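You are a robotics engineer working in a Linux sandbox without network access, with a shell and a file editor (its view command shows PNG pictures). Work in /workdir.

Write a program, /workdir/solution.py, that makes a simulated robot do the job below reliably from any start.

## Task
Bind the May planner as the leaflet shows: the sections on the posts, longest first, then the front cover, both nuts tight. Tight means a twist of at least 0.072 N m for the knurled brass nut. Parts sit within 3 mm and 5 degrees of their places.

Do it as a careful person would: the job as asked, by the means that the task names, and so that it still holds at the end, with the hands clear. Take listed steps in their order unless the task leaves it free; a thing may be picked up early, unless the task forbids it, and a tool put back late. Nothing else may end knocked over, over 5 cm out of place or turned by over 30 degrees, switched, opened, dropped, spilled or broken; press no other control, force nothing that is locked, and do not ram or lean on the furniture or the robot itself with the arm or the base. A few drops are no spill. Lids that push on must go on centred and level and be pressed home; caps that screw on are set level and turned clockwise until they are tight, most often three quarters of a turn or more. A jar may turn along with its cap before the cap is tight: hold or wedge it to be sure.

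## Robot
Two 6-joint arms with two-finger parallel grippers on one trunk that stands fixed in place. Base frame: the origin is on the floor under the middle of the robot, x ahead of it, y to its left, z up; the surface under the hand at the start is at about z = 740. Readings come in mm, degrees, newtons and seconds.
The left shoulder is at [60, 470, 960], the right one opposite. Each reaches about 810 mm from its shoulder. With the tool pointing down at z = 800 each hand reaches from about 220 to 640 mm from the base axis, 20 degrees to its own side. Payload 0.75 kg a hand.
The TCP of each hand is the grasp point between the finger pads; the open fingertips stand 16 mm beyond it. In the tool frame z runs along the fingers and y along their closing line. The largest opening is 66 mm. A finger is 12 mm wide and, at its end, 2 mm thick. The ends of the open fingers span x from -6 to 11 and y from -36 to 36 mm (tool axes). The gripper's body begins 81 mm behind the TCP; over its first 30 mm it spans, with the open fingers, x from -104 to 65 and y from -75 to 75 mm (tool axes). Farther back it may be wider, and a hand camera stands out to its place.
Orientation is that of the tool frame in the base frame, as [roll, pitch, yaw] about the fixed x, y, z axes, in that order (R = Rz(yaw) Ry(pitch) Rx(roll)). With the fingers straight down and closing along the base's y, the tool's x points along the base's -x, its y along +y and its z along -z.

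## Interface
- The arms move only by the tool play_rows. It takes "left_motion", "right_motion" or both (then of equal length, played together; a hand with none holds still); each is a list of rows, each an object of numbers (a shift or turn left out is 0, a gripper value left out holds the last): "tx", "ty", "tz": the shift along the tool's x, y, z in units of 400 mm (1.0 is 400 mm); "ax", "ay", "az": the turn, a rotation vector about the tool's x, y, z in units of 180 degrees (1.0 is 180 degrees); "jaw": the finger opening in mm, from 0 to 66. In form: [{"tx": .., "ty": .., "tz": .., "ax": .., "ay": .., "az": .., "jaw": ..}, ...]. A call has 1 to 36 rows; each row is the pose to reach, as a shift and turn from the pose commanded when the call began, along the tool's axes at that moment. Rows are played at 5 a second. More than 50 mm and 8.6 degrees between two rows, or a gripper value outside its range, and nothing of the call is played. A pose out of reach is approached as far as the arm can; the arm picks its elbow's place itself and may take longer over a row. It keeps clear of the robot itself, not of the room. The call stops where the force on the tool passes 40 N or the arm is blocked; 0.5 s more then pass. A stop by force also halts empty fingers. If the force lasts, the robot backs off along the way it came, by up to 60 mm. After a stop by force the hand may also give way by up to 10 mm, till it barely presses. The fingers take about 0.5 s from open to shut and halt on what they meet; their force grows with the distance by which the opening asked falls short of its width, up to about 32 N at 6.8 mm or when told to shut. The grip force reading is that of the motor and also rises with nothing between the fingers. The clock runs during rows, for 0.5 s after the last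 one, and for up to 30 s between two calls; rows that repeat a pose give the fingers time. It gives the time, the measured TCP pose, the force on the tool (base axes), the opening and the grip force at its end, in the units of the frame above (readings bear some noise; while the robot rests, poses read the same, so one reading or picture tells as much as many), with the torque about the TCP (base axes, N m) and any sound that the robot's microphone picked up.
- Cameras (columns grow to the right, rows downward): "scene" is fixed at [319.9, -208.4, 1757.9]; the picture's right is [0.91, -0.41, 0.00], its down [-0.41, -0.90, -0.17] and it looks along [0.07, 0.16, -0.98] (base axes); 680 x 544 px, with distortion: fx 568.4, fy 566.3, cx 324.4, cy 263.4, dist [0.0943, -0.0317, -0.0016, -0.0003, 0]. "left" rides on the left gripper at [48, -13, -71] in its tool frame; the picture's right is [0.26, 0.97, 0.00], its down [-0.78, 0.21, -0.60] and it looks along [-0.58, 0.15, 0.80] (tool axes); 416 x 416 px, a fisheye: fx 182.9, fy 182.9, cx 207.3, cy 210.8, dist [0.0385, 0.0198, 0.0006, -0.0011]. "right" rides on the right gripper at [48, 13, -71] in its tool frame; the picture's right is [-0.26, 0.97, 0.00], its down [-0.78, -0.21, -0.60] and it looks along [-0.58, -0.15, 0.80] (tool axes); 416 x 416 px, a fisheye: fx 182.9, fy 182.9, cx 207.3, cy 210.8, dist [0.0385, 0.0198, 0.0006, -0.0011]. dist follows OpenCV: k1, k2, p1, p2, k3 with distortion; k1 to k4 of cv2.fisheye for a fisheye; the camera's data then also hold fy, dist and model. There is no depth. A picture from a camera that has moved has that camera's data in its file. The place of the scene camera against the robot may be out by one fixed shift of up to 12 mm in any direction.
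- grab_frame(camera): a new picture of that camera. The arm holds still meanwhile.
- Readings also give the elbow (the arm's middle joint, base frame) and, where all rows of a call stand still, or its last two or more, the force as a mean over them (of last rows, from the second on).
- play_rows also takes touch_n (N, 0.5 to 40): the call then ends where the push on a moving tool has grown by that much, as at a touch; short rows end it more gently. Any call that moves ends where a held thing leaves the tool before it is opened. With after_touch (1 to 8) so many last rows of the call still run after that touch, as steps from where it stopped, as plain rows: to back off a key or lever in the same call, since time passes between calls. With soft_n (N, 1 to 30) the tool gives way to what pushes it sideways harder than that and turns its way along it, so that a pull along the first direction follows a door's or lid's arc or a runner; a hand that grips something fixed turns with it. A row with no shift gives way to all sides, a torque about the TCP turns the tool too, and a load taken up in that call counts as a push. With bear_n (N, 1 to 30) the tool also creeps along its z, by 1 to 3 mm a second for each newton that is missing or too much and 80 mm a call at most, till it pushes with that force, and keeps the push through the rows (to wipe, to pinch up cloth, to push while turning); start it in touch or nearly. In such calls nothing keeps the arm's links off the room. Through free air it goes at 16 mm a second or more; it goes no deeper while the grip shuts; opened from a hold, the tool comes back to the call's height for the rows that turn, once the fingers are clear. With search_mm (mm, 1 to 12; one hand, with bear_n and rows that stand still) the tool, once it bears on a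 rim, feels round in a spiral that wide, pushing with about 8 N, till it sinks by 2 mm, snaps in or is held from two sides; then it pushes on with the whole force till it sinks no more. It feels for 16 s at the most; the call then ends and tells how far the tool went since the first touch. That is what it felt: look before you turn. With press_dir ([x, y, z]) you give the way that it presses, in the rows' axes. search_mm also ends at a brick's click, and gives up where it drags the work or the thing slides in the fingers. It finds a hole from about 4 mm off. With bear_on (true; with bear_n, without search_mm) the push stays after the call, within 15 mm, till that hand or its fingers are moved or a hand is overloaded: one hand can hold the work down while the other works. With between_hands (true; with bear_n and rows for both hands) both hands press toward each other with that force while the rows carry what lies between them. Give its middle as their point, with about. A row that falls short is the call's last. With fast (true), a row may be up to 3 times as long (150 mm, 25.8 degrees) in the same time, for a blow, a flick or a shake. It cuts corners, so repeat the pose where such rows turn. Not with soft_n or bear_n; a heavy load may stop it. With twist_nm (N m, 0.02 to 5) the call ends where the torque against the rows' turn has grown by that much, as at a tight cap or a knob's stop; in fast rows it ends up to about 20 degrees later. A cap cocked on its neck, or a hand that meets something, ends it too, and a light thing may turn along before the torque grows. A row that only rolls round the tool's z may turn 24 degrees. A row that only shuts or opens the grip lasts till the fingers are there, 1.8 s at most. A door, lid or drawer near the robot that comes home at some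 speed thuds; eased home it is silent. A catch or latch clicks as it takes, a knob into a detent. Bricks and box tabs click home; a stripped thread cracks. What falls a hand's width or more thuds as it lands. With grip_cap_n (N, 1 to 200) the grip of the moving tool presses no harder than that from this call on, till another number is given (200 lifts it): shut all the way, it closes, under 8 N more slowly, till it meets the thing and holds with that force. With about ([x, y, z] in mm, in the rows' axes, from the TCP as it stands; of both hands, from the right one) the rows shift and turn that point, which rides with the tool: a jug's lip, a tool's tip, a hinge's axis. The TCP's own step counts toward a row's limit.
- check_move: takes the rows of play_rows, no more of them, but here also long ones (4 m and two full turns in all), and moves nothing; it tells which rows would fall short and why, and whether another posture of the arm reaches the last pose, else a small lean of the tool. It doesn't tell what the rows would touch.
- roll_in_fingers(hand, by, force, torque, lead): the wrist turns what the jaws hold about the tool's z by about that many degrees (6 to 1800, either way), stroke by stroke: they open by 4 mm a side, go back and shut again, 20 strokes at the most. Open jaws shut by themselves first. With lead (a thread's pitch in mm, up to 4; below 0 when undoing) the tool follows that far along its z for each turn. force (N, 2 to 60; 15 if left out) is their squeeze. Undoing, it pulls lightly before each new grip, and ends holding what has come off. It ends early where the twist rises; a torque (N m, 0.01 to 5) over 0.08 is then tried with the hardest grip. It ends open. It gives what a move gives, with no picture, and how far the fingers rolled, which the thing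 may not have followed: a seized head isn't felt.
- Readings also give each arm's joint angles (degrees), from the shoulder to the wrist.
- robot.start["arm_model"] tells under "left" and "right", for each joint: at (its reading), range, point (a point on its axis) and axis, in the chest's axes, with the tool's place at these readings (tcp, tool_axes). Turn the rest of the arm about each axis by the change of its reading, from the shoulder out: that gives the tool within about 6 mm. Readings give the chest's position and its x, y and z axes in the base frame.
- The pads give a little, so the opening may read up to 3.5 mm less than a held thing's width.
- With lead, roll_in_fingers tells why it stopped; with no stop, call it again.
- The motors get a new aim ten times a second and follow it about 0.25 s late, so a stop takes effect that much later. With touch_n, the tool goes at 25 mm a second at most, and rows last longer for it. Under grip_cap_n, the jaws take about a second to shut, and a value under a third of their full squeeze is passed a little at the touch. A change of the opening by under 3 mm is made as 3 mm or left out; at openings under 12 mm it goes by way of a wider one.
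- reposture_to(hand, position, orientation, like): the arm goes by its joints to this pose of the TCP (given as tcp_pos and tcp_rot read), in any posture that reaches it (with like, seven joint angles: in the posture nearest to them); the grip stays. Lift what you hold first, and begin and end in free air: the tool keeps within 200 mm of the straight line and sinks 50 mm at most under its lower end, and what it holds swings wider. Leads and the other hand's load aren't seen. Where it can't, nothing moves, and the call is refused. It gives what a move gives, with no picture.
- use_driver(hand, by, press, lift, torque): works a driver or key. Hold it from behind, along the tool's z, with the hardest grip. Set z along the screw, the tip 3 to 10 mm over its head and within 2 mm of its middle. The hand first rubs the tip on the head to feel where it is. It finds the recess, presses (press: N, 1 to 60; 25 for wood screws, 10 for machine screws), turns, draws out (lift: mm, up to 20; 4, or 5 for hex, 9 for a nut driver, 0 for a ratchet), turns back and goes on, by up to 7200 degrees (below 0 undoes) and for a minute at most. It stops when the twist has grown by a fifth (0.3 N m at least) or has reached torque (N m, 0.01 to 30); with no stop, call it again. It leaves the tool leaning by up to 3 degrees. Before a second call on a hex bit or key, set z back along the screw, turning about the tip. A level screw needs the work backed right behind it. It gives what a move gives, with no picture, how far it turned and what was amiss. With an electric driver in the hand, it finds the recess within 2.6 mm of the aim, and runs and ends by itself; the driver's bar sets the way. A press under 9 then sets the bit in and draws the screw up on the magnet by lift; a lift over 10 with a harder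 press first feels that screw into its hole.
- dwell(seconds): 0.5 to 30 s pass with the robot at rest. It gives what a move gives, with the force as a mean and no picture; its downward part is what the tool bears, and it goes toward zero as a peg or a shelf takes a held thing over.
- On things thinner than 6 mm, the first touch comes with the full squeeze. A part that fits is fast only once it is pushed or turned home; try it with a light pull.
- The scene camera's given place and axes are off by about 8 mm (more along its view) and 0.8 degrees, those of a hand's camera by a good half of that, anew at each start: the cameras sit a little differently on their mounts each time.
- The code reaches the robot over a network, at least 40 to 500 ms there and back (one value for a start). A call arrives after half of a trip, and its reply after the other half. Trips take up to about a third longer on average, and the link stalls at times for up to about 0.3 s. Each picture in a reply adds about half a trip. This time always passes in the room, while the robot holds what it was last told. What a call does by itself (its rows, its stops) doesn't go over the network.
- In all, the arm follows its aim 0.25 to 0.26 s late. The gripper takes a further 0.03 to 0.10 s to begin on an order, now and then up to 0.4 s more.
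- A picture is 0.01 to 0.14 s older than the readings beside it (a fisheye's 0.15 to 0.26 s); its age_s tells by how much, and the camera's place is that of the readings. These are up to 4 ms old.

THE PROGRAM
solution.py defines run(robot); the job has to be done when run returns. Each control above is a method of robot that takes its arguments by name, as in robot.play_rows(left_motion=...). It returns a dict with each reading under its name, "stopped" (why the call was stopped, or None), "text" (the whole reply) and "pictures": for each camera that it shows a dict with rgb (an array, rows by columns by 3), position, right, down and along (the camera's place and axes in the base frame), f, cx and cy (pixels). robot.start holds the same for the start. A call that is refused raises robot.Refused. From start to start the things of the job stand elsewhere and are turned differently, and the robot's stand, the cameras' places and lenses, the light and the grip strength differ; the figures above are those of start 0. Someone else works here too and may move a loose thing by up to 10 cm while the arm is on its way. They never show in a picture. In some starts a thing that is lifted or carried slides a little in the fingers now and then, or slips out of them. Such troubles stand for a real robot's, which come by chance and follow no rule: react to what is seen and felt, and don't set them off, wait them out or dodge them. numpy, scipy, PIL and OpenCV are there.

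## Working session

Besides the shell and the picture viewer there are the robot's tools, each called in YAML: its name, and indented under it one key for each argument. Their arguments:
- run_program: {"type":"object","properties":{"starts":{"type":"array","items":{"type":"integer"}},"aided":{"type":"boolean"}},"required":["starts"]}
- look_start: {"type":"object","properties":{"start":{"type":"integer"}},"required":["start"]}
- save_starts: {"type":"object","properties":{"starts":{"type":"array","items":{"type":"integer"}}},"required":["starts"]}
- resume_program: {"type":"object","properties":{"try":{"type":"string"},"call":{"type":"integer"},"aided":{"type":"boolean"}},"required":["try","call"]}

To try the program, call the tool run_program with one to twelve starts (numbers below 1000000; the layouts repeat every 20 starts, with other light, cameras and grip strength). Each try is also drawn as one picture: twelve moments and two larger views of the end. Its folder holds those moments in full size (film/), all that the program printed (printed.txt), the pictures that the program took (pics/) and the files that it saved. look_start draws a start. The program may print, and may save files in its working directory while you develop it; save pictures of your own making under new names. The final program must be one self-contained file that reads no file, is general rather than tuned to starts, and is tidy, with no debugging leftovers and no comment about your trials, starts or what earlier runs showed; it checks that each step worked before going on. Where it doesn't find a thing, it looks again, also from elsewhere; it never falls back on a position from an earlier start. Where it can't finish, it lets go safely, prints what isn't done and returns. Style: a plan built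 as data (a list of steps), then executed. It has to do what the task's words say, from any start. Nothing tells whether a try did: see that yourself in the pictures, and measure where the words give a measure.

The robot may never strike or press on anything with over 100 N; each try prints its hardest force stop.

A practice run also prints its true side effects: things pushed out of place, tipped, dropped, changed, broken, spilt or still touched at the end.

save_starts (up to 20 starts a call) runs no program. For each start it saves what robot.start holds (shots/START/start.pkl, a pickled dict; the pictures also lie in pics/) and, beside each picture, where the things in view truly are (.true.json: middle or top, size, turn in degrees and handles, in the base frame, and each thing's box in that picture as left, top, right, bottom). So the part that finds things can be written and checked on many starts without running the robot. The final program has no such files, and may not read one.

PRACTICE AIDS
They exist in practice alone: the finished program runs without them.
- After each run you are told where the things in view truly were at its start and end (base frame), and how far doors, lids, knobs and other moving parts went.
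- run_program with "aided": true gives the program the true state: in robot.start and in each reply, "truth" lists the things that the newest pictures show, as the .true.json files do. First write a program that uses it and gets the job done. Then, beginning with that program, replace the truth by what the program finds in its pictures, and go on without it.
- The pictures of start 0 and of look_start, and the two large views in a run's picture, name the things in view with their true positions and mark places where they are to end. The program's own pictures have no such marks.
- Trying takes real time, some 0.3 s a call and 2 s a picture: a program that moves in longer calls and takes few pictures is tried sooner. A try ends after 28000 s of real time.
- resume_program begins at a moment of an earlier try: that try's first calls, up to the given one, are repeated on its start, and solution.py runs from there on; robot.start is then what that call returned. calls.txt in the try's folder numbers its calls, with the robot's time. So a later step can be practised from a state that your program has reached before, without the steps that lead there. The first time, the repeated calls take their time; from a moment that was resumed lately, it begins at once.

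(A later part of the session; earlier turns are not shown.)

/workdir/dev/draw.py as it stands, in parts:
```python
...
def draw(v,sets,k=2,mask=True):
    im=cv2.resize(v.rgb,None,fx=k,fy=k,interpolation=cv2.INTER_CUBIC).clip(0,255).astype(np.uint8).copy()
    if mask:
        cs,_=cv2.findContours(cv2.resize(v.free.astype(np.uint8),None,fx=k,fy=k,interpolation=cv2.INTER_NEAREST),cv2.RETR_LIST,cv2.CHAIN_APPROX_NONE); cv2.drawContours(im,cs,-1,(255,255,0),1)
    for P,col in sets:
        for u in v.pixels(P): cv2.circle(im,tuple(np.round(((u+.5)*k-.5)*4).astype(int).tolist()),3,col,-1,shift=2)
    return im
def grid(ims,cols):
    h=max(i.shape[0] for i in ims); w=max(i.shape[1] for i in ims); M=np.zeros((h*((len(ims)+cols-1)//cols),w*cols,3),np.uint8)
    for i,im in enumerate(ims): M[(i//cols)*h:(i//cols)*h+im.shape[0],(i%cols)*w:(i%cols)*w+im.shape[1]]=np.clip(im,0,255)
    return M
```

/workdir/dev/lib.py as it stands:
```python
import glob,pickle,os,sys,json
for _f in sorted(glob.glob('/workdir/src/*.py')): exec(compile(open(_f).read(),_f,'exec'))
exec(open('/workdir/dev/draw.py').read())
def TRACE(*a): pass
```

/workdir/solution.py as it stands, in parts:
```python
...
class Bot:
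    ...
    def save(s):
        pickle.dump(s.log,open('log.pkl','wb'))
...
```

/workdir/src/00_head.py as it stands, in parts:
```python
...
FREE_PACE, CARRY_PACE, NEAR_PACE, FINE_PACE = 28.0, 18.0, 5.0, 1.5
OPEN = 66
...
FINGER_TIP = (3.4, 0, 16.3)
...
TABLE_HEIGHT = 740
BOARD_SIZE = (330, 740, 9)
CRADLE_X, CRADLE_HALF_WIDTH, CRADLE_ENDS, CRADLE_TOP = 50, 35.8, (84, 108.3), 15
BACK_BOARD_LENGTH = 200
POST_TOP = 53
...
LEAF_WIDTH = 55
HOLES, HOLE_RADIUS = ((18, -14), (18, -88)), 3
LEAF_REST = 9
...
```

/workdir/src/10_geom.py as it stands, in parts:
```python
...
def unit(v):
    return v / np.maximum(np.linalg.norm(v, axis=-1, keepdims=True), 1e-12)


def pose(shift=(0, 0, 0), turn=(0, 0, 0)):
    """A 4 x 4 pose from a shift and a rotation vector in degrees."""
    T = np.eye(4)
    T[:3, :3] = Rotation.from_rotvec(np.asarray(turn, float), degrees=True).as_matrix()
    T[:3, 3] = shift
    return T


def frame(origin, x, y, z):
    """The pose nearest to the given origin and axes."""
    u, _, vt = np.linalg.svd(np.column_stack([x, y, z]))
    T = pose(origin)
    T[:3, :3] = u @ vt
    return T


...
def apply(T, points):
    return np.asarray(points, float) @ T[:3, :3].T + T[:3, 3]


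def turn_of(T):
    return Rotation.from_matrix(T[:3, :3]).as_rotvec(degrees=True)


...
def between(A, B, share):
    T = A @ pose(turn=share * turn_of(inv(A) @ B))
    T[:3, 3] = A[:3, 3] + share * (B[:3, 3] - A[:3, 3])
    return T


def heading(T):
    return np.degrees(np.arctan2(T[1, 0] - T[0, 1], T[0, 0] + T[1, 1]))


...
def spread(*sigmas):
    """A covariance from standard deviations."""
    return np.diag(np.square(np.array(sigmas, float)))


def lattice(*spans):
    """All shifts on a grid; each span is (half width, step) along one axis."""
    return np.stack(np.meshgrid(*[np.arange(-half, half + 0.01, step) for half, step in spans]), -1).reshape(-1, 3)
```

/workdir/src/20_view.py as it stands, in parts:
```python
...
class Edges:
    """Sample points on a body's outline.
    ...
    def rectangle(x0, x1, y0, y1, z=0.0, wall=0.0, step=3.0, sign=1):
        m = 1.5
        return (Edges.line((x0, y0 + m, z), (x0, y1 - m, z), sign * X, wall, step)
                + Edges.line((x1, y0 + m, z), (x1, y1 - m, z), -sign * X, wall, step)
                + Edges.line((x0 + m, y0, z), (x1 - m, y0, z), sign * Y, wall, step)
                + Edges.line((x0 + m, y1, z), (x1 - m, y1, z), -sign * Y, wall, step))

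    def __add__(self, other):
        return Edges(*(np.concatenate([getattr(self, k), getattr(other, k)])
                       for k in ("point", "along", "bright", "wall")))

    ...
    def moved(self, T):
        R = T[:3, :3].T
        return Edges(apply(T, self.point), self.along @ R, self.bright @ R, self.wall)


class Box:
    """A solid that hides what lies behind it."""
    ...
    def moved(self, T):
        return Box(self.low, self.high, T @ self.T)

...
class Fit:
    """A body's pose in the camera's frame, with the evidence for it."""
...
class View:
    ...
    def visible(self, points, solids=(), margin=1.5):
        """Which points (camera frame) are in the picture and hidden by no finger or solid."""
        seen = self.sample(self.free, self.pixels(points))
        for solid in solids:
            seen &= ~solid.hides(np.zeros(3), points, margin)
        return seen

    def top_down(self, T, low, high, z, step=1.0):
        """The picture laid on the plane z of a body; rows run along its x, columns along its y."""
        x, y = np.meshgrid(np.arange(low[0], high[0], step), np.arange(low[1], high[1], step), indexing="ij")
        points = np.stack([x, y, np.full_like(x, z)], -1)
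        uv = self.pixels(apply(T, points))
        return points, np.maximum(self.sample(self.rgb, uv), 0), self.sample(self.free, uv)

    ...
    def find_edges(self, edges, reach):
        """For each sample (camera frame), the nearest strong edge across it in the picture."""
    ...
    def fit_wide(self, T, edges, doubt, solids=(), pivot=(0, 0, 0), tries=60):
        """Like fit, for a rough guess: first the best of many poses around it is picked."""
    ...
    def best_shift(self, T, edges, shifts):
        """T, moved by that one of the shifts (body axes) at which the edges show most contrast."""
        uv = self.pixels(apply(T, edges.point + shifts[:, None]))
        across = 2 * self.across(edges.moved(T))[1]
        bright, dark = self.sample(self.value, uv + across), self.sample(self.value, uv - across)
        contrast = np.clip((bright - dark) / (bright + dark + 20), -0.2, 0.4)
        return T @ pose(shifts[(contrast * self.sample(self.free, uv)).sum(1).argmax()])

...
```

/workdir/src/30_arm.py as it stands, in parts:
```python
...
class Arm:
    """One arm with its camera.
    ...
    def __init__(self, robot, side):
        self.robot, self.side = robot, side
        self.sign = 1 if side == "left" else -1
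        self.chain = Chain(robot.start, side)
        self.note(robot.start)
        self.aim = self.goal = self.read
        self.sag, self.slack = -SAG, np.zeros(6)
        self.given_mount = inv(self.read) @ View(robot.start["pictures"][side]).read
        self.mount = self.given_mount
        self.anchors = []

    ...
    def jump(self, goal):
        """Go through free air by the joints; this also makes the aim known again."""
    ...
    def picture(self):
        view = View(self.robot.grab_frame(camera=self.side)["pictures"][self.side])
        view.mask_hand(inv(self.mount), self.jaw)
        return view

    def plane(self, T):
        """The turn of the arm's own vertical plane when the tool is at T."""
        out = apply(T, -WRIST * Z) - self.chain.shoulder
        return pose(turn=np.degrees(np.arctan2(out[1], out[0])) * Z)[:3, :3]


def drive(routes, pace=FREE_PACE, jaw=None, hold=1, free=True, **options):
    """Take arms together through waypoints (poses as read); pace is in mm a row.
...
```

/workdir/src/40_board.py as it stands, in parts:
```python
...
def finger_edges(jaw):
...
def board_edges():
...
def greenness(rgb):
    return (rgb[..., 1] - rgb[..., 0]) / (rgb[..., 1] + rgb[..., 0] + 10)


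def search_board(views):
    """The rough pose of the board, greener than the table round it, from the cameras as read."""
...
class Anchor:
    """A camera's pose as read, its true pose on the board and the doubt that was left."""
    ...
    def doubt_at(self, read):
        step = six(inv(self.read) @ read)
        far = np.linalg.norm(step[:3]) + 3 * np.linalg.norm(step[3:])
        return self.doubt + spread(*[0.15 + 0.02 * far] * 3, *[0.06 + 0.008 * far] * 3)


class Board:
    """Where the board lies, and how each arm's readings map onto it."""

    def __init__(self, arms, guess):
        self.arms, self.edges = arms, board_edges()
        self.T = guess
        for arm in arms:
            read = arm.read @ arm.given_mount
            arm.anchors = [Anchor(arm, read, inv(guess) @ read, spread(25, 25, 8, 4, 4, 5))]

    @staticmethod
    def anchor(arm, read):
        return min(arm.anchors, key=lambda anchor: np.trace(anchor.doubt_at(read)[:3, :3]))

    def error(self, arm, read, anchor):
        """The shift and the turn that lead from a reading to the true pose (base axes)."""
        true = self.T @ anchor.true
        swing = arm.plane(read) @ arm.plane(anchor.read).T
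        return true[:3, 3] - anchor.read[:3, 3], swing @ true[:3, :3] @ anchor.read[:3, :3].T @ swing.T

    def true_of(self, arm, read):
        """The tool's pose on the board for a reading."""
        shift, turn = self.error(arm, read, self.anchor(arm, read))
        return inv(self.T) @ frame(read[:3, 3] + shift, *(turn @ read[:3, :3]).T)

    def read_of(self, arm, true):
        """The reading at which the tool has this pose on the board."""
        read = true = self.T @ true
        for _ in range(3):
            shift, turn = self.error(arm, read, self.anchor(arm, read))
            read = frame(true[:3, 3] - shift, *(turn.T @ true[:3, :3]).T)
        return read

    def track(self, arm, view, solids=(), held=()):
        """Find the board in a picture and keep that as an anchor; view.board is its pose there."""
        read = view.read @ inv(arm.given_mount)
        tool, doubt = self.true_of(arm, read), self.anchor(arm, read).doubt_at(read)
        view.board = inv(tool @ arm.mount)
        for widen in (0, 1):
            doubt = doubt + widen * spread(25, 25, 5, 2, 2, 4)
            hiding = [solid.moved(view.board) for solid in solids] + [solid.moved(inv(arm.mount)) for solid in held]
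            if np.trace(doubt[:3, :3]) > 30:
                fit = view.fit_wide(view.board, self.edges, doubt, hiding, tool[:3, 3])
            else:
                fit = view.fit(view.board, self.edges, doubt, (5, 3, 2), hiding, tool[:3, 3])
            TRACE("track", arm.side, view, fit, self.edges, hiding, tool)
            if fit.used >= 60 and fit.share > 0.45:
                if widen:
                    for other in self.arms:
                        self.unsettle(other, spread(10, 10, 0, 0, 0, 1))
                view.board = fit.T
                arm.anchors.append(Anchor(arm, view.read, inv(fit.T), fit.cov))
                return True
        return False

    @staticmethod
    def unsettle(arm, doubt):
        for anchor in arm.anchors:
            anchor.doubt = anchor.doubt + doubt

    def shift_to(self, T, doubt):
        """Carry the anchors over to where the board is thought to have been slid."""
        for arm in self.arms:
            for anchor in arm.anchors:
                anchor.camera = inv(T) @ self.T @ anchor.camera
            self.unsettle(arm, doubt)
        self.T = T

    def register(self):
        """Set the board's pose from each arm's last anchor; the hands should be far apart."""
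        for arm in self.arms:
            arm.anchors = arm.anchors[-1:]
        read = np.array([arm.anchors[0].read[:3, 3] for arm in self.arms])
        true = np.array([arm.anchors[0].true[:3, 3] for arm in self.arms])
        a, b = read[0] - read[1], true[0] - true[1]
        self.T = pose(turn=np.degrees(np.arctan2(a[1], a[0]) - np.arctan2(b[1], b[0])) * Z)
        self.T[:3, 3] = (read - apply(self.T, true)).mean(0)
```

View /tmp/m.png

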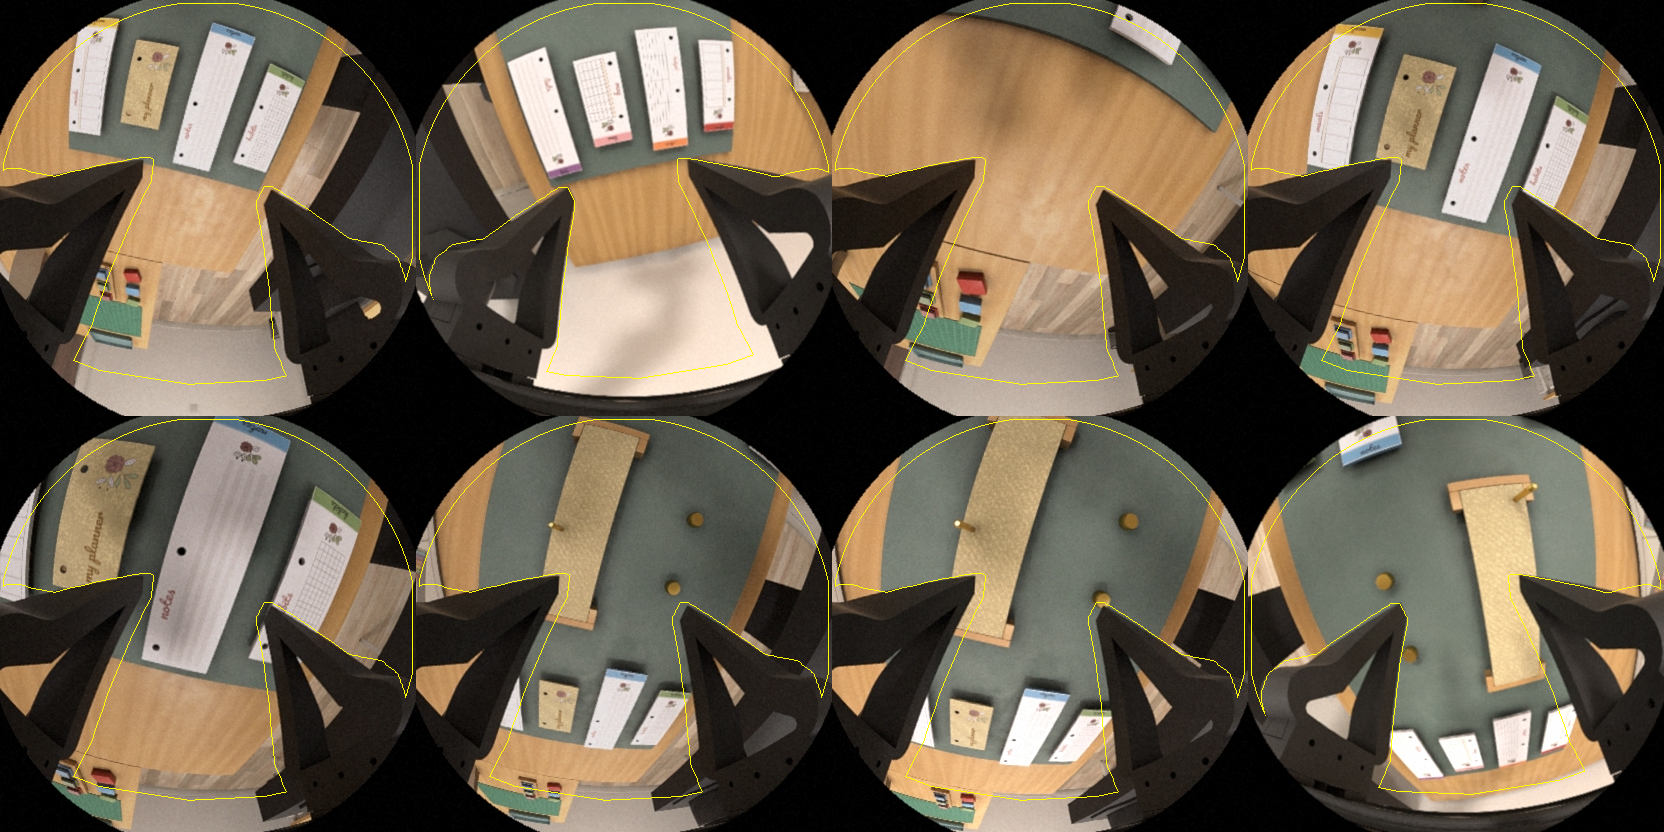

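```bash
cd /workdir; python - <<'EOF'
s=open('/workdir/src/40_board.py').read()
a=s.index('class Board:')
s=s[:a]+'''class Board:
    """Where the board lies, and how each arm's readings map onto it."""

    def __init__(self, arms):
        self.arms, self.edges, self.T = arms, board_edges(), np.eye(4)

    def suppose(self, T):
        """Begin anew from a rough pose of the board."""
        self.T = T
        for arm in self.arms:
            read = arm.read @ arm.given_mount
            arm.anchor = Anchor(arm, read, inv(T) @ read, spread(25, 25, 8, 4, 4, 5))
            arm.anchors = [arm.anchor]

    def error(self, arm, read):
        """The shift and the turn that lead from a reading to the true pose (base axes)."""
        known, true = arm.anchor.read, self.T @ arm.anchor.true
        swing = arm.plane(read) @ arm.plane(known).T
        return true[:3, 3] - known[:3, 3], swing @ true[:3, :3] @ known[:3, :3].T @ swing.T

    def true_of(self, arm, read):
        """The tool's pose on the board for a reading."""
        shift, turn = self.error(arm, read)
        return inv(self.T) @ frame(read[:3, 3] + shift, *(turn @ read[:3, :3]).T)

    def read_of(self, arm, true):
        """The reading at which the tool has this pose on the board."""
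        read = true = self.T @ true
        for _ in range(3):
            shift, turn = self.error(arm, read)
            read = frame(true[:3, 3] - shift, *(turn.T @ true[:3, :3]).T)
        return read

    def recall(self, arm, read):
        """Go by the anchor that tells most about this reading."""
        arm.anchor = min(arm.anchors, key=lambda anchor: np.trace(anchor.doubt_at(read)[:3, :3]))

    def glance(self, arm):
        """A picture; its attribute board is the board's pose in it, as far as that is known."""
        view = arm.picture()
        read = view.read @ inv(arm.given_mount)
        self.recall(arm, read)
        view.board = inv(self.true_of(arm, read) @ arm.mount)
        return view

    def track(self, arm, view, solids=(), held=()):
        """Find the board in a picture and keep that as an anchor."""
        tool = (inv(view.board) @ inv(arm.mount))[:3, 3]
        hiding = [solid.moved(view.board) for solid in solids] + [solid.moved(inv(arm.mount)) for solid in held]
        doubt = arm.anchor.doubt_at(view.read @ inv(arm.given_mount))
        for doubt in (doubt, doubt + spread(15, 15, 5, 2, 2, 3)):
            if np.trace(doubt[:3, :3]) > 12:
                fit = view.fit_wide(view.board, self.edges, doubt, hiding, tool)
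            else:
                fit = view.fit(view.board, self.edges, doubt, (5, 3, 2), hiding, tool)
            TRACE("track", arm, view, fit, self.edges, hiding)
            if fit.used >= 50 and fit.share > 0.5:
                view.board = fit.T
                arm.anchor = Anchor(arm, view.read, inv(fit.T), fit.cov)
                arm.anchors.append(arm.anchor)
                return True
        return False

    def shift_to(self, T, doubt):
        """Carry the anchors over to where the board is thought to have been slid."""
        for arm in self.arms:
            for anchor in arm.anchors:
                anchor.camera, anchor.doubt = inv(T) @ self.T @ anchor.camera, anchor.doubt + doubt
        self.T = T

    def register(self):
        """Set the board's pose from both arms' anchors, which should lie far apart."""
        read = np.array([arm.anchor.read[:3, 3] for arm in self.arms])
        true = np.array([arm.anchor.true[:3, 3] for arm in self.arms])
        a, b = read[0] - read[1], true[0] - true[1]
        self.T = pose(turn=np.degrees(np.arctan2(a[1], a[0]) - np.arctan2(b[1], b[0])) * Z)
        self.T[:3, 3] = (read - apply(self.T, true)).mean(0)
        for arm in self.arms:
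            arm.anchors = [arm.anchor]
'''
open('/workdir/src/40_board.py','w').write(s)
s=open('/workdir/src/30_arm.py').read()
s=s.replace("self.anchors = []","self.anchor, self.anchors = None, []")
open('/workdir/src/30_arm.py','w').write(s)
s=open('/workdir/src/20_view.py').read()
s=s.replace('''    def __add__(self, other):''','''    @staticmethod
    def circle(centre, radius, sign, wall=0.0, count=12):
        angle = (np.arange(count) + 0.5) * 2 * np.pi / count
        out = np.column_stack([np.cos(angle), np.sin(angle), 0 * angle])
        return Edges(centre + radius * out, np.cross(Z, out), -sign * out, np.full(count, wall))

    def __add__(self, other):''')
open('/workdir/src/20_view.py','w').write(s)
EOF
cat > src/50_parts.py <<'EOF'


# ---------------------------------------------------------------- the planner's parts

class Leaf:
    """A section or the cover; T is its pose on the board where that is known."""

    def __init__(self, name, length, thickness):
        self.name, self.length, self.thickness = name, length, thickness
        self.T = None
        half = LEAF_WIDTH / 2
        self.outline = Edges.rectangle(-half, half, -length, 0, wall=thickness, step=2.5)
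        self.edges = sum((Edges.circle((*hole, 0), HOLE_RADIUS, -1, thickness) for hole in HOLES), self.outline)
        self.middle = (0, -min(length, 130) / 2, 0)

    def solid(self, T):
        return Box((-LEAF_WIDTH / 2, -self.length, -self.thickness), (LEAF_WIDTH / 2, 0, 0), T)


def board_colour(view):
    _, rgb, free = view.top_down(view.board, (-155, -360), (155, 360), 0, 5)
    rgb = rgb[free & (rgb.max(-1) > 40)]
    return np.median(rgb[greenness(rgb) >= np.percentile(greenness(rgb), 55)], 0)


def strangeness(rgb, colour):
    """Over 1 where a colour isn't that of the board, lit or in shade."""
    light = rgb @ colour / (colour @ colour)
    tint = np.linalg.norm(rgb - light[..., None] * colour, axis=-1) / (np.linalg.norm(rgb, axis=-1) + 30)
    return np.maximum(tint / 0.1, (light - 1) / 0.45)


def dark_dots(view, z):
    """The places on a level over the board that look like punched holes."""
    points, rgb, free = view.top_down(view.board, (-270, -480), (270, 480), z)
    value = cv2.GaussianBlur(rgb.max(-1) * free, (0, 0), 1.2)
    ring = cv2.circle(np.zeros((13, 13), np.uint8), (6, 6), 6, 1)
    depth = free * (cv2.erode(value, ring) - value) / (cv2.erode(value, ring) + 20)
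    peak = (depth > 0.12) & (value <= cv2.erode(value, np.ones((7, 7))))
    return points[peak][np.argsort(-depth[peak])[:60]]


def leaf_length(view, T, colour):
    """How far a leaf whose punched end is at T (camera frame) runs, or None if that is hidden."""
    points, rgb, free = view.top_down(T, (-22, -225), (22, -95), 0)
    leaf = (np.median(strangeness(rgb, colour), 0) > 1)[::-1]
    ends = np.flatnonzero(~(leaf[:-2] | leaf[1:-1] | leaf[2:]))
    if len(ends) and free[:, ::-1][:, ends[0] + 2].mean() > 0.6:
        return 95.5 + ends[0]
    return None


def find_leaves(view, leaves):
    """The poses on the board of those leaves that the picture shows, by name."""
    colour, found = board_colour(view), {}
    pitch = HOLES[0][1] - HOLES[1][1]
    head = Leaf("", 300, 4).edges
    head = head[head.point[:, 1] > -108]
    dots = dark_dots(view, LEAF_REST + 2)
    for i, k in np.argwhere(abs(np.linalg.norm(dots[:, None] - dots, axis=-1) - pitch) < 6):
        along = unit(dots[i] - dots[k])
        T = frame((dots[i] + dots[k]) / 2, np.cross(along, Z), along, Z) @ pose(-np.r_[np.mean(HOLES, 0), 0])
        shown = head.moved(view.board @ T)
        shown = shown[view.visible(shown.point)]
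        if len(shown) < 50 or view.find_edges(shown, 3)[2].mean() < 0.55:
            continue
        fit = view.fit(view.board @ T, head, spread(3, 3, 4, 1, 1, 2), (4, 3, 2), pivot=(0, -50, 0))
        length = leaf_length(view, fit.T, colour) if fit.share > 0.55 else None
        TRACE("head", fit, inv(view.board) @ fit.T, length)
        if length is None:
            continue
        leaf = min(leaves, key=lambda leaf: abs(leaf.length + 1 - length))
        if abs(leaf.length + 1 - length) < 5.5 and fit.share > found.get(leaf.name, (0,))[0]:
            found[leaf.name] = fit.share, inv(view.board) @ fit.T
    return {name: T for name, (_, T) in found.items()}
EOF
cat >> src/00_head.py <<'EOF'
LEAVES = (  # name, length, thickness
    ("blue section", 196, 4), ("purple section", 184, 4), ("orange section", 172, 4),
    ("yellow section", 160, 4), ("green section", 148, 4), ("red section", 136, 4),
    ("pink section", 124, 4), ("front cover", 112, 3))

# How the job is done
LEAF_STATION, NUT_STATION = (395, -40), (395, 75)
SURVEY = (375, 175, 25)  # distance from the middle, height, lean
SLIDE_LEAN, SLIDE_SQUEEZE = 10, 28
LEAF_LEAN, LEAF_GRIP, LEAF_FORCE, TIP_BELOW = 18, 60, 15, 1.5
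CARRY_HEIGHT = 75
EOF
cat > src/60_job.py <<'EOF'


# ---------------------------------------------------------------- the job

class Trouble(Exception):
    """A step could not be done."""


def hand(arm, point, lean, at=(0, 0, 0)):
    """The tool closing along x and leaning to its own side, with its point 'at' on the given point."""
    s, c = np.sin(np.radians(lean)), np.cos(np.radians(lean))
    T = frame(point, (0, -arm.sign * c, s), -arm.sign * X, (0, -arm.sign * s, -c))
    return T @ pose(-np.asarray(at, float))


def raised(T, height):
    return pose(height * Z) @ T


def level(T):
    return pose(T[:3, 3], heading(T) * Z)


class Job:
    def __init__(self, robot):
        self.robot = robot
        self.arms = self.left, self.right = Arm(robot, "left"), Arm(robot, "right")
        self.board = Board(self.arms)
        self.leaves = {entry[0]: Leaf(*entry) for entry in LEAVES}
        self.stack = []
        self.home = None

    # -- moving

    def go(self, arm, *poses, **options):
        return drive({arm: [self.board.read_of(arm, T) for T in poses]}, **options)

    def go_both(self, place, **options):
        return drive({arm: [self.board.read_of(arm, place(arm))] for arm in self.arms}, **options)

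    def where(self, arm):
        return self.board.true_of(arm, arm.read)

    def settle(self, arm, T, within, tries=5):
        """Correct the tool's pose until it is this near to T sideways, and nearly as near in height."""
        for _ in range(tries):
            miss = self.where(arm)[:3, 3] - T[:3, 3]
            TRACE("miss", arm, self.where(arm), T)
            if np.linalg.norm(miss * (1, 1, 0.5)) < within and np.linalg.norm(turn_of(inv(T) @ self.where(arm))) < 0.7:
                return
            self.go(arm, T, pace=NEAR_PACE, hold=0)

    def rise(self, arm, height, **options):
        """Lift the tool straight up to a height over the board."""
        T = self.where(arm)
        if T[2, 3] < height:
            self.go(arm, raised(T, min(12, height - T[2, 3])), pace=NEAR_PACE, hold=0, **options)
            self.go(arm, raised(T, height - T[2, 3]), pace=CARRY_PACE, hold=0)

    # -- looking

    def solids(self):
        return [leaf.solid(leaf.T) for leaf in self.leaves.values() if leaf.T is not None]

    def survey_pose(self, arm):
        out, height, lean = SURVEY
        return hand(arm, (0, arm.sign * out, height), lean)

    def look_round(self, arm):
        """Track the board and note the loose leaves in view."""
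        view = self.board.glance(arm)
        tracked = self.board.track(arm, view, self.solids())
        for name, T in find_leaves(view, self.leaves.values()).items():
            if self.leaves[name] not in self.stack:
                self.leaves[name].T = T
        return tracked

    def survey(self):
        """Find the board anew from over both its ends."""
        for lift in (0, 40, 80):
            self.go_both(lambda arm: raised(self.survey_pose(arm), lift), jaw=OPEN, hold=2)
            if all([self.look_round(arm) for arm in self.arms]):
                self.board.register()
                TRACE("board", self.board.T)
                return
        raise Trouble("the binding board can't be made out")

    # -- steps

    def find_board(self):
        out, height, lean = SURVEY
        for x, lift in ((450, 0), (380, 70), (500, 70)):
            for arm in self.arms:
                arm.jump(hand(arm, (x, arm.sign * out, TABLE_HEIGHT + height + lift + 20), lean))
            guess = search_board([arm.picture() for arm in self.arms])
            if guess is not None:
                self.board.suppose(guess)
                return self.survey()
        raise Trouble("the binding board isn't to be seen")

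    def calibrate_cameras(self):
        """Find where each camera sits on its hand, from its fingers' outline over the bare table."""
        waiting = list(self.arms)
        for x, out in ((0, 90), (60, 110), (-60, 70)):
            fits = {arm: Fit(inv(arm.given_mount), spread(5, 5, 6, 0.35, 0.35, 0.35), 0, 0, 0) for arm in waiting}
            for jaw in (OPEN, 44):
                self.go_both(lambda arm: hand(arm, (x, arm.sign * (BOARD_SIZE[1] / 2 + out), 80), 0), jaw=jaw, hold=4)
                for arm, fit in fits.items():
                    view, edges = arm.picture(), finger_edges(arm.jaw)
                    view.free = view.lens
                    T = fit.T if fit.used else view.best_shift(fit.T, edges[::2], lattice((16, 2), (16, 2), (20, 2)))
                    fits[arm] = view.fit(T, edges, fit.cov, (5, 3, 2, 2))
            for arm, fit in fits.items():
                TRACE("mount", arm, fit)
                if fit.share > 0.8 and fit.rms < 0.3:
                    arm.mount = inv(fit.T)
                    waiting.remove(arm)
            if not waiting:
                self.board.register()
                self.home = self.board.T
                TRACE("board", self.board.T)
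                return
        raise Trouble("a hand's camera can't be calibrated")

    def slide_board(self, place):
        """Take the board between both hands by its ends and slide it over the table."""
        goal = self.home if place is None else pose((*place, self.board.T[2, 3]))
        for _ in range(3):
            self.carry_board(goal)
            self.survey()
            miss = six(inv(goal) @ self.board.T)
            if np.linalg.norm(miss[:2]) < 14 and abs(miss[5]) < 3:
                return
        raise Trouble("the board won't slide to its place")

    def carry_board(self, goal):
        board, table = self.board, -BOARD_SIZE[2]

        def tips(gap, z):
            return lambda arm: hand(arm, (0, arm.sign * (BOARD_SIZE[1] / 2 + gap), z), SLIDE_LEAN, (8.2, 0, 18))

        self.go_both(tips(18, 50), jaw=OPEN, hold=0)
        self.go_both(tips(18, table + 12), pace=NEAR_PACE, hold=0)
        self.go_both(tips(18, table - 6), pace=3, free=False)
        TRACE("slide", self)
        floor = {arm: (self.where(arm) @ pose((8.2, 0, 18)))[2, 3] + 1 for arm in self.arms}
        self.go_both(lambda arm: tips(14, floor[arm])(arm), pace=3)
        TRACE("slide", self)
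        self.go_both(lambda arm: tips(-SLIDE_SQUEEZE, floor[arm])(arm), pace=4, free=False)
        TRACE("slide", self)
        start = board.T
        grip = {arm: inv(start) @ arm.read for arm in self.arms}
        lead = {arm: arm.goal[:3, 3] - arm.read[:3, 3] for arm in self.arms}
        for arm in self.arms:
            grip[arm][2, 3] += lead[arm][2]
            lead[arm][2] = 0
        count = int(np.ceil(np.linalg.norm(goal[:2, 3] - start[:2, 3]) / 25))
        for k in range(count + 1):
            T = between(start, goal, min(1, (k + 1) / count))
            drive({arm: [pose(lead[arm]) @ T @ grip[arm]] for arm in self.arms}, pace=5, hold=0, free=False)
            miss = {arm: (T @ grip[arm] - arm.read)[:3, 3] for arm in self.arms}
            TRACE("slide", self, miss)
            for arm in self.arms:
                lead[arm] += np.clip((miss[arm][0], np.mean([m[1] for m in miss.values()]), miss[arm][2]), -8, 8) * 0.7
        board.shift_to(goal, spread(8, 8, 0.5, 0, 0, 1.5))
        drive({arm: [pose(12 * arm.sign * goal[:3, 1] + 2 * Z) @ arm.read] for arm in self.arms}, pace=4, free=False)
        TRACE("slide", self)
        drive({arm: [raised(arm.goal, 70)] for arm in self.arms}, pace=CARRY_PACE, hold=0)

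    def seat(self, leaf):
        """The leaf's pose on top of the stack."""
        top = CRADLE_TOP + sum(other.thickness for other in self.stack) + leaf.thickness
        return pose((CRADLE_X, BACK_BOARD_LENGTH / 2, top))

    def hover(self, leaf, gap):
        """The leaf's pose with its underside this far over the posts."""
        return pose((CRADLE_X, BACK_BOARD_LENGTH / 2, POST_TOP + gap + leaf.thickness))

    @staticmethod
    def grasp(arm, leaf):
        """The tool's pose in the leaf's frame."""
        return hand(arm, (0, -LEAF_GRIP, -leaf.thickness - TIP_BELOW), LEAF_LEAN, FINGER_TIP)

    def bind(self, name):
        leaf = self.leaves[name]
        arm = self.left if leaf.T[1, 3] > 100 else self.right
        over = self.hover(leaf, 8) @ self.grasp(arm, leaf)
        if not any(np.linalg.norm(anchor.true[:3, 3] - over[:3, 3]) < 30 for anchor in arm.anchors):
            self.go(arm, raised(over, 50), hold=2)
            self.look_round(arm)
            self.go(arm, over, pace=NEAR_PACE, hold=2)
            self.look_round(arm)
            self.rise(arm, CARRY_HEIGHT + 20)
        held = self.pick_leaf(arm, leaf)
        self.thread_leaf(arm, leaf, held)
        self.go(arm, raised(self.where(arm), 30), self.survey_pose(arm), hold=2)
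        self.look_round(arm)

    def pick_leaf(self, arm, leaf):
        grasp = self.grasp(arm, leaf)
        for height, doubt in ((65, spread(6, 6, 4, 2, 2, 3)), (22, spread(2, 2, 1.5, 1, 1, 1))):
            self.go(arm, leaf.T @ raised(grasp, height), jaw=OPEN, hold=2, pace=CARRY_PACE)
            view = self.board.glance(arm)
            fit = view.fit_wide(view.board @ leaf.T, leaf.edges, doubt, pivot=leaf.middle)
            TRACE("leaf", arm, view, fit, leaf.edges, (), view.board @ leaf.T)
            leaf.T = inv(view.board) @ fit.T
        goal = leaf.T @ grasp
        self.go(arm, raised(goal, 5), pace=3, hold=0)
        self.go(arm, goal, pace=FINE_PACE, hold=0)
        self.settle(arm, goal, 1.0)
        self.go(arm, self.where(arm), jaw=45, hold=6, grip_cap_n=LEAF_FORCE, free=False)
        held = inv(self.where(arm)) @ leaf.T
        leaf.T = None
        TRACE("grip", arm, held)
        self.rise(arm, CARRY_HEIGHT + 10)
        return self.measure_held(arm, leaf, held, self.board.glance(arm))

    def measure_held(self, arm, leaf, held, view):
        guess = inv(arm.mount) @ held
        fit = view.fit_wide(guess, leaf.edges, spread(1.5, 3, 2, 3, 2, 2), pivot=(0, -LEAF_GRIP, 0))
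        TRACE("held", arm, view, fit, leaf.edges, (), guess)
        return arm.mount @ fit.T

    def thread_leaf(self, arm, leaf, held):
        self.go(arm, self.hover(leaf, 25) @ inv(held), pace=CARRY_PACE, hold=0)
        self.board.recall(arm, arm.read)
        self.go(arm, self.hover(leaf, 8) @ inv(held), pace=3, hold=2)
        view = self.board.glance(arm)
        held = self.measure_held(arm, leaf, held, view)
        self.board.track(arm, view, self.solids(), [leaf.solid(held)])
        for gap in (6, 4, 2.5, 1, -0.5, -2, -3.5, -5):
            goal = self.hover(leaf, gap) @ inv(held)
            self.go(arm, goal, pace=FINE_PACE, hold=0)
            TRACE("miss", arm, self.where(arm), goal)
            if self.where(arm)[2, 3] - goal[2, 3] > 2.5:
                break
        view = self.board.glance(arm)
        held = self.measure_held(arm, leaf, held, view)
        goal = raised(self.seat(leaf), TIP_BELOW + 2.5) @ inv(held)
        self.go(arm, goal, pace=2, free=False)
        TRACE("miss", arm, self.where(arm), goal)
        self.go(arm, self.where(arm), jaw=OPEN, hold=3, free=False)
        over = self.hover(leaf, 8) @ inv(held)
        self.go(arm, over, pace=NEAR_PACE, hold=2)
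        leaf.T = self.seat(leaf)
        self.stack.append(leaf)
        view = self.board.glance(arm)
        self.board.track(arm, view, self.solids())
        fit = view.fit(view.board @ leaf.T, leaf.edges, spread(2, 2, 2, 1, 1, 2), pivot=leaf.middle)
        TRACE("seated", arm, view, fit, leaf.edges, (), view.board @ leaf.T)
EOF
cat > src/90_run.py <<'EOF'


PLAN = [
    (Job.find_board,),
    (Job.calibrate_cameras,),
    (Job.slide_board, LEAF_STATION),
    *[(Job.bind, name) for name, _, _ in LEAVES[:3]],
]


def run(robot):
    job = Job(robot)
    for step, *arguments in PLAN:
        TRACE("step", step.__name__, arguments)
        step(job, *arguments)
EOF
cat > dev/trace.py <<'EOF'

import pickle, os, time, traceback
DBG=open(os.environ.get('DBG','dbg.txt'),'w'); SHOTS=[]; STATE={'calls':0,'pics':0}
def P(*a):
    print(f"[{STATE['calls']}/{STATE['pics']}]",*a,file=DBG); DBG.flush()
def delta(A,B,pivot=(0,0,0)): return six(inv(A@pose(pivot))@B@pose(pivot))
def TRACE(tag,*a):
    if tag=='track':
        arm,view,fit,edges,hid=a; t0=inv(view.board)@inv(arm.mount); t1=inv(fit.T)@inv(arm.mount)
        P(tag,arm.side,f'{fit.used}/{fit.seen} {fit.rms:.2f} at',t1[:3,3].round(0),'inn',np.r_[t1[:3,3]-t0[:3,3],turn_of(t1@inv(t0))].round(1),'sig',fit.sigma[:3].round(1))
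        e=edges.moved(fit.T); SHOTS.append((tag,STATE['pics'],view,e.point[view.visible(e.point,hid)]))
    elif tag in('leaf','held','seated','nutfit'):
        arm,view,fit,edges,hid,guess=a
        P(tag,arm.side,f'{fit.used}/{fit.seen} {fit.rms:.2f} inn',delta(guess,fit.T,(0,-51,0) if tag!='nutfit' else (0,0,0)).round(1),'sig',fit.sigma.round(1))
        e=edges.moved(fit.T); SHOTS.append((tag,STATE['pics'],view,e.point[view.visible(e.point,hid)]))
    elif tag=='head':
        if os.environ.get('V'): P(tag,f'{a[0].used}/{a[0].seen}',six(a[1]).round(0),a[2])
    elif tag=='miss':
        arm,A,B=a; P(tag,(A[:3,3]-B[:3,3]).round(1),turn_of(A@inv(B)).round(1),'z %.1f'%A[2,3],'F',arm.force)
    elif tag=='board': P(tag,six(a[0]).round(1))
    elif tag=='mount': P(tag,a[0].side,a[1].used,'%.2f'%a[1].rms,inv(a[1].T)[:3,3])
    elif tag=='slide': P(tag,*[f'{arm.read[:3,3].round(1)} F{arm.force.round(0)} '+(str(a[1][arm].round(1)) if len(a)>1 else '') for arm in a[0].arms])
    elif tag=='grip': P(tag,a[0].jaw,six(inv(a[1])).round(1))
    else: P(tag,*a)
class Recorder:
    def __init__(s,robot,past=()):
        s.robot=robot; s.past=list(past); s.log=[]
        s.start=s.past.pop(0)[2] if s.past else robot.start
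        s.log.append(('start',{},s.start)); s.Refused=getattr(robot,'Refused',RuntimeError)
    def __getattr__(s,name):
        def call(**kw):
            if s.past:
                n,_,r=s.past.pop(0)
                if n!=name: raise SystemExit(f'replay diverged: {n} vs {name}')
            elif s.robot is None: raise SystemExit('replay over')
            else: r=getattr(s.robot,name)(**kw)
            STATE['calls']+=1; STATE['pics']+=name=='grab_frame'
            s.log.append((name,kw,r))
            if r.get('stopped'): P('STOPPED',name,r['stopped'])
            for l in r['text'].split('\n'):
                if 'sound' in l or 'heard' in l or 'micro' in l: P('SOUND',l)
            return r
        return call
    def dump(s):
        out=[]
        for n,kw,r in s.log:
            r=dict(r); r['pictures']={c:dict(p,rgb=cv2.imencode('.png',p['rgb'])[1]) for c,p in r.get('pictures',{}).items() if c!='scene'}; out.append((n,kw,r))
        pickle.dump(out,open('log.pkl','wb'))
def load_log(fn):
    L=pickle.load(open(fn,'rb'))
    for n,kw,r in L:
        for p in r['pictures'].values(): p['rgb']=cv2.imdecode(p['rgb'],1)
    return L
_run=run
def run(robot):
    rec=Recorder(robot,load_log(PAST[0])[:PAST[1]+1] if PAST else ())
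    try: _run(rec)
    except Exception: P(traceback.format_exc()); print(traceback.format_exc()[-400:])
    finally: rec.dump()
EOF
cat > dev/build.py <<'EOF'
import sys,glob,re
src=''.join(open(f).read() for f in sorted(glob.glob('/workdir/src/*.py')))
if len(sys.argv)>1 and sys.argv[1]=='final':
    src=''.join(l for l in src.splitlines(True) if not l.strip().startswith('TRACE('))
else:
    past=(f'/workdir/runs/{sys.argv[1]}/log.pkl',int(sys.argv[2])) if len(sys.argv)>2 else None
    src+='\nnp.set_printoptions(precision=2,suppress=True,linewidth=200)\nPAST=%r\n'%(past,)+open('/workdir/dev/trace.py').read()
compile(src,'solution.py','exec'); open('/workdir/solution.py','w').write(src)
EOF
cat > dev/replay.py <<'EOF'
# usage: replay.py RUN [first_pic last_pic cols scale]: replays offline, writes /tmp/dbg.txt and /tmp/m.png
import os; os.environ['DBG']='/tmp/dbg.txt'
exec(open('/workdir/dev/lib.py').read()); PAST=None
exec(compile(open('/workdir/dev/trace.py').read(),'trace','exec'))
def replay(name):
    try: _run(Recorder(None,load_log(f'/workdir/runs/{name}/log.pkl')))
    except SystemExit as e: P(e)
def show(pics,cols=4,k=1,out='/tmp/m.png'):
    ims=[]
    for n in pics:
        sh=[s for s in SHOTS if s[1]==n]
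        if not sh: continue
        im=draw(sh[0][2],[(s[3],(255,0,0) if s[0]=='track' else (0,0,255)) for s in sh],k,False); cv2.putText(im,str(n),(5,20),0,.7,(255,255,255),2); ims.append(im)
    save(out,grid(ims,cols))
if __name__=='__main__':
    replay(sys.argv[1])
    if len(sys.argv)>2: show(eval(sys.argv[2]),int(sys.argv[3]),int(sys.argv[4]))
EOF
python dev/build.py
```

```text
(no output)
```

run_program:
  starts: [0]

```text
start 0: the program ran to its end; ended at 94 s after 55 calls; force stops 0; side effects: none; picture: runs/009_start0/film.png
truly, at the start (base frame, mm): blue planner section middle [397.0, 230.0, 760.0], turned -90.0 degrees; purple planner section middle [313.0, -280.0, 760.0], turned -90.0 degrees; orange planner section middle [483.0, -280.0, 760.0], turned -90.0 degrees; yellow planner section middle [567.0, 230.0, 760.0], turned -90.0 degrees; green planner section middle [312.0, 230.0, 760.0], turned -90.0 degrees; red planner section middle [568.0, -280.0, 760.0], turned -90.0 degrees; pink planner section middle [398.0, -280.0, 760.0], turned -90.0 degrees; planner front cover middle [482.0, 230.0, 759.0], turned -90.0 degrees; knurled brass nut middle [380.0, 15.0, 755.0], turned 90.0 degrees; knurled brass nut middle [380.0, -65.0, 755.0], turned 90.0 degrees; binding board middle [440.0, -25.0, 752.0], turned -90.0 degrees; planner back board middle [490.0, -25.0, 781.0], turned -90.0 degrees
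truly, at the end (base frame, mm): blue planner section middle [396.0, 218.0, 760.0], turned -90.0 degrees; purple planner section middle [314.0, -292.0, 760.0], turned -90.0 degrees; orange planner section middle [484.0, -291.0, 760.0], turned -90.0 degrees; yellow planner section middle [566.0, 219.0, 760.0], turned -90.0 degrees; green planner section middle [311.0, 218.0, 760.0], turned -90.0 degrees; red planner section middle [569.0, -291.0, 760.0], turned -90.0 degrees; pink planner section middle [399.0, -292.0, 760.0], turned -90.0 degrees; planner front cover middle [481.0, 219.0, 759.0], turned -90.0 degrees; knurled brass nut middle [380.0, 3.0, 755.0], turned 90.0 degrees; knurled brass nut middle [380.0, -77.0, 755.0], turned 90.0 degrees; planner back board middle [490.0, -37.0, 781.0], turned -90.0 degrees; binding board middle [440.0, -37.0, 752.0], turned -90.0 degrees
Traceback (most recent call last):
  File "solution.py", line 1061, in run
    try: _run(rec)
         ~~~~^^^^^
  File "solution.py", line 1001, in run
    step(job, *arguments)
    ~~~~^^^^^^^^^^^^^^^^^
  File "solution.py", line 870, in slide_board
    raise Trouble("the board won't slide to its place")
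<run_path>.Trouble: the board won't slide to its place
```

```bash
cd /workdir; cat runs/009_start0/dbg.txt | cut -c1-220
```

```text
[0/0] step find_board []
[6/3] track left 135/162 0.22 at [ 12. 385. 173.] inn [10.3  8.7 -2.1 -2.9  1.2 -0.1] sig [0.6 0.3 0.3]
[7/4] track right 88/122 0.35 at [ -38. -364.  169.] inn [-40.   11.2  -6.9  -4.2  -4.7  -0.3] sig [5.  0.4 0.3]
[7/4] board [444.1 -26.2 753.5   0.    0.    0.8]
[7/4] step calibrate_cameras []
[13/8] mount left 130 0.10 [ 44.36 -11.2  -64.2 ]
[13/8] mount right 130 0.08 [ 46.9    9.54 -70.89]
[13/8] board [441.7 -26.9 749.6   0.    0.    0.7]
[13/8] step slide_board [(395, -40)]
[16/8] slide [438.3 373.2 754.4] F[-8.  2. 24.]  [ 446.8 -428.7  759.8] F[-5. -2. 10.] 
[17/8] slide [437.2 371.2 754.9] F[-0.  0. -2.]  [ 445.4 -424.3  760.3] F[ 0.  0. -2.] 
[18/8] slide [443.3 354.6 754.6] F[-2. 16.  4.]  [ 450.3 -407.7  759.6] F[ -2. -12.   1.] 
[19/8] slide [426.3 354.6 755.1] F[ 3. 18.  2.] [-4.1 -6.6  0.4] [ 425.5 -408.6  758.9] F[  2. -10.  -2.] [-0.9 -5.7  1.9]
[20/8] slide [403.2 346.2 755. ] F[ 3. 22.  1.] [-2.  -4.8  0.5] [ 397.6 -415.7  762.3] F[  3. -11.  -2.] [ 1.3 -5.2 -1.5]
[21/8] slide [400.6 341.4 754.9] F[ 2. 20.  1.] [0.6 0.  0.6] [ 397.2 -420.2  760.6] F[ -2. -12.   1.] [ 1.7 -0.7  0.2]
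[22/8] slide [400.1 350.9 758.3] F[ 2. -0. -1.]  [ 397.6 -432.7  762.6] F[ 1.  1. -1.] 
[25/9] track left 71/99 0.12 at [-38. 374. 175.] inn [-37.8  -0.9   1.1   0.2   0.3  -0.8] sig [2.  0.5 0.4]
[26/10] track right 47/108 0.36 at [ -16. -377.  177.] inn [-15.1  -1.8   0.3   0.3   0.2  -1.4] sig [5.7 1.4 1.3]
[26/10] track right 48/107 0.35 at [  -6. -382.  183.] inn [-4.9 -6.7  6.2  1.9  0.4 -1.4] sig [10.1  2.4  3.5]
[28/11] track left 171/179 0.29 at [ -2. 378. 210.] inn [-2.5  2.1 -4.1 -0.9 -0.5 -0.5] sig [0.6 0.4 0.3]
[29/12] track right 64/180 0.32 at [  16. -374.  213.] inn [18.8  2.2 -3.8 -0.7  2.5 -2. ] sig [1.6 1.5 1. ]
[29/12] track right 140/148 0.28 at [ -55. -377.  214.] inn [-52.4  -1.   -2.    0.1   0.5  -1.8] sig [1.  0.5 0.4]
[29/12] board [441.3 -39.7 752.1   0.    0.    0.9]
[32/12] slide [433.5 358.5 754.2] F[-10.   3.  20.]  [ 448.6 -439.1  759.9] F[-1.  0.  6.] 
[33/12] slide [436.2 356.1 755.2] F[ 1.  0. -0.]  [ 445.5 -435.4  760.1] F[-1. -0. -1.] 
[34/12] slide [441.6 342.3 754.8] F[-1. 15.  5.]  [ 453.3 -419.9  760.9] F[ -1. -12.   0.] 
[35/12] slide [427.9 342.7 755.4] F[ 5. 15.  2.] [-6.4 -0.6 -1.4] [ 427.6 -420.9  759.9] F[  2. -16.  -0.] [-0.5  0.7 -0.2]
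[36/12] slide [405.5 341.7 755.8] F[ 6. 18.  6.] [-4.1  0.2 -3.1] [ 404.  -421.1  760.1] F[  2. -18.   2.] [-3.   0.7 -1.7]
[37/12] slide [404.5 341.5 755.9] F[ 6. 19. 11.] [-3.1  0.4 -3.2] [ 402.6 -421.   760.2] F[  1. -19.   4.] [-1.6  0.6 -1.8]
[38/12] slide [402.5 352.1 756.8] F[ 2. -0. -1.]  [ 406.8 -432.5  764.3] F[-0.  1. -1.] 
[41/13] track left 72/99 0.14 at [-38. 375. 178.] inn [-37.9  -2.2   1.4   0.7   0.5  -0.5] sig [1.9 0.5 0.4]
[42/14] track right 42/104 0.31 at [ -14. -374.  174.] inn [-12.4   0.1  -0.1  -0.1   0.2  -0.4] sig [2.5 1.2 1.2]
[42/14] track right 69/93 0.25 at [ -56. -372.  173.] inn [-54.1   1.4  -1.3  -0.5  -0.1  -0.4] sig [5.  0.7 1. ]
[42/14] board [441.  -38.6 749.5   0.    0.    1.2]
[45/14] slide [433.4 361.4 754.5] F[-6.  4. 25.]  [ 450.9 -438.2  759.8] F[ 0. -0. 11.] 
[46/14] slide [432.5 358.  756.6] F[-1.  0. -1.]  [ 449.1 -435.1  760.2] F[ 3. -1. -1.] 
[47/14] slide [439.4 342.1 755.1] F[-2. 15.  7.]  [ 452.7 -419.5  760.9] F[ -1. -13.   0.] 
[48/14] slide [422.1 342.  755.3] F[ 3. 14.  2.] [-1.6 -0.6  0.3] [ 425.2 -420.3  760.3] F[  2. -14.  -2.] [ 0.4 -0.   0.5]
[49/14] slide [401.1 341.4 755.2] F[ 2. 15.  1.] [ 0.5 -0.8  0.4] [ 399.8 -420.5  760.8] F[  2. -15.  -2.] [-1.4 -0.6  0. ]
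[50/14] slide [400.3 341.3 755.3] F[-0. 17. -1.] [ 1.3 -0.7  0.3] [ 398.5 -420.2  760.4] F[  2. -17.  -1.] [-0.1 -0.9  0.4]
[51/14] slide [398.9 352.6 757.3] F[ 2. -2. -1.]  [ 398.9 -432.2  763.4] F[-0.  0. -1.] 
[54/15] track left 71/99 0.14 at [-40. 374. 176.] inn [-41.   -0.9  -0.4   0.2  -0.7  -1.2] sig [1.5 0.4 0.3]
[55/16] track right 49/111 0.31 at [ -16. -375.  177.] inn [-14.1  -0.2   0.5  -0.    0.4  -1.3] sig [5.7 0.8 1.1]
[55/16] track right 71/97 0.26 at [ -60. -375.  175.] inn [-58.3  -0.8  -1.7   0.1  -0.8  -1.3] sig [3.1 0.8 0.9]
[55/16] board [444.6 -38.  750.6   0.    0.    1.3]
[55/16] Traceback (most recent call last):
  File "solution.py", line 1061, in run
    try: _run(rec)
         ~~~~^^^^^
  File "solution.py", line 1001, in run
    step(job, *arguments)
    ~~~~^^^^^^^^^^^^^^^^^
  File "solution.py", line 870, in slide_board
    raise Trouble("the board won't slide to its place")
<run_path>.Trouble: the board won't slide to its place
```

```bash
cd /workdir; V=1 python dev/replay.py 009_start0 "[3,4,9,10,11,12]" 3 1; grep head /tmp/dbg.txt | head -16
```

```text
[6/3] head 127/127 [-42. 353.  15.  -0.   0.  -0.] 194.5
[6/3] head 123/123 [128. 335.  12.  -1.   1.  -0.] 160.5
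[6/3] head 123/123 [-127.  329.   14.   -0.    0.    0.] 144.5
[7/4] head 126/126 [ -43. -186.   13.   -1.   -1.    0.] 126.5
[7/4] head 121/121 [  41. -161.   13.   -1.   -1.   -0.] 174.5
[7/4] head 79/79 [ 127. -178.   13.   -0.   -1.    0.] 138.5
[7/4] head 122/122 [-129. -155.    9.   -0.   -0.    0.] 184.5
[25/9] head 128/128 [-40. 354.  17.   0.   0.  -0.] 193.5
[25/9] head 126/126 [-125.  330.   16.   -0.   -0.    0.] 144.5
[25/9] head 79/79 [129. 336.  12.  -0.   1.  -0.] 161.5
[26/10] head 125/125 [   8. -184.   16.   -1.   -1.    1.] 126.5
[26/10] head 70/70 [ 178. -172.   16.    0.   -1.    1.] 139.5
[26/10] head 121/121 [  92. -157.   16.   -1.   -1.    1.] 174.5
[26/10] head 123/123 [ -78. -154.   13.   -0.   -0.    1.] 183.5
[28/11] head 128/128 [-41. 354.  13.  -0.   0.  -0.] 194.5
[28/11] head 126/126 [128. 336.  11.  -1.   1.  -0.] 161.5Traceback (most recent call last):
  File "/workdir/dev/replay.py", line 16, in <module>
    replay(sys.argv[1])
    ~~~~~~^^^^^^^^^^^^^
  File "/workdir/dev/replay.py", line 6, in replay
    try: _run(Recorder(None,load_log(f'/workdir/runs/{name}/log.pkl')))
         ~~~~^^^^^^^^^^^^^^^^^^^^^^^^^^^^^^^^^^^^^^^^^^^^^^^^^^^^^^^^^^
  File "/workdir/src/90_run.py", line 15, in run
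    step(job, *arguments)
    ~~~~^^^^^^^^^^^^^^^^^
  File "/workdir/src/60_job.py", line 134, in slide_board
    raise Trouble("the board won't slide to its place")
Trouble: the board won't slide to its place
```

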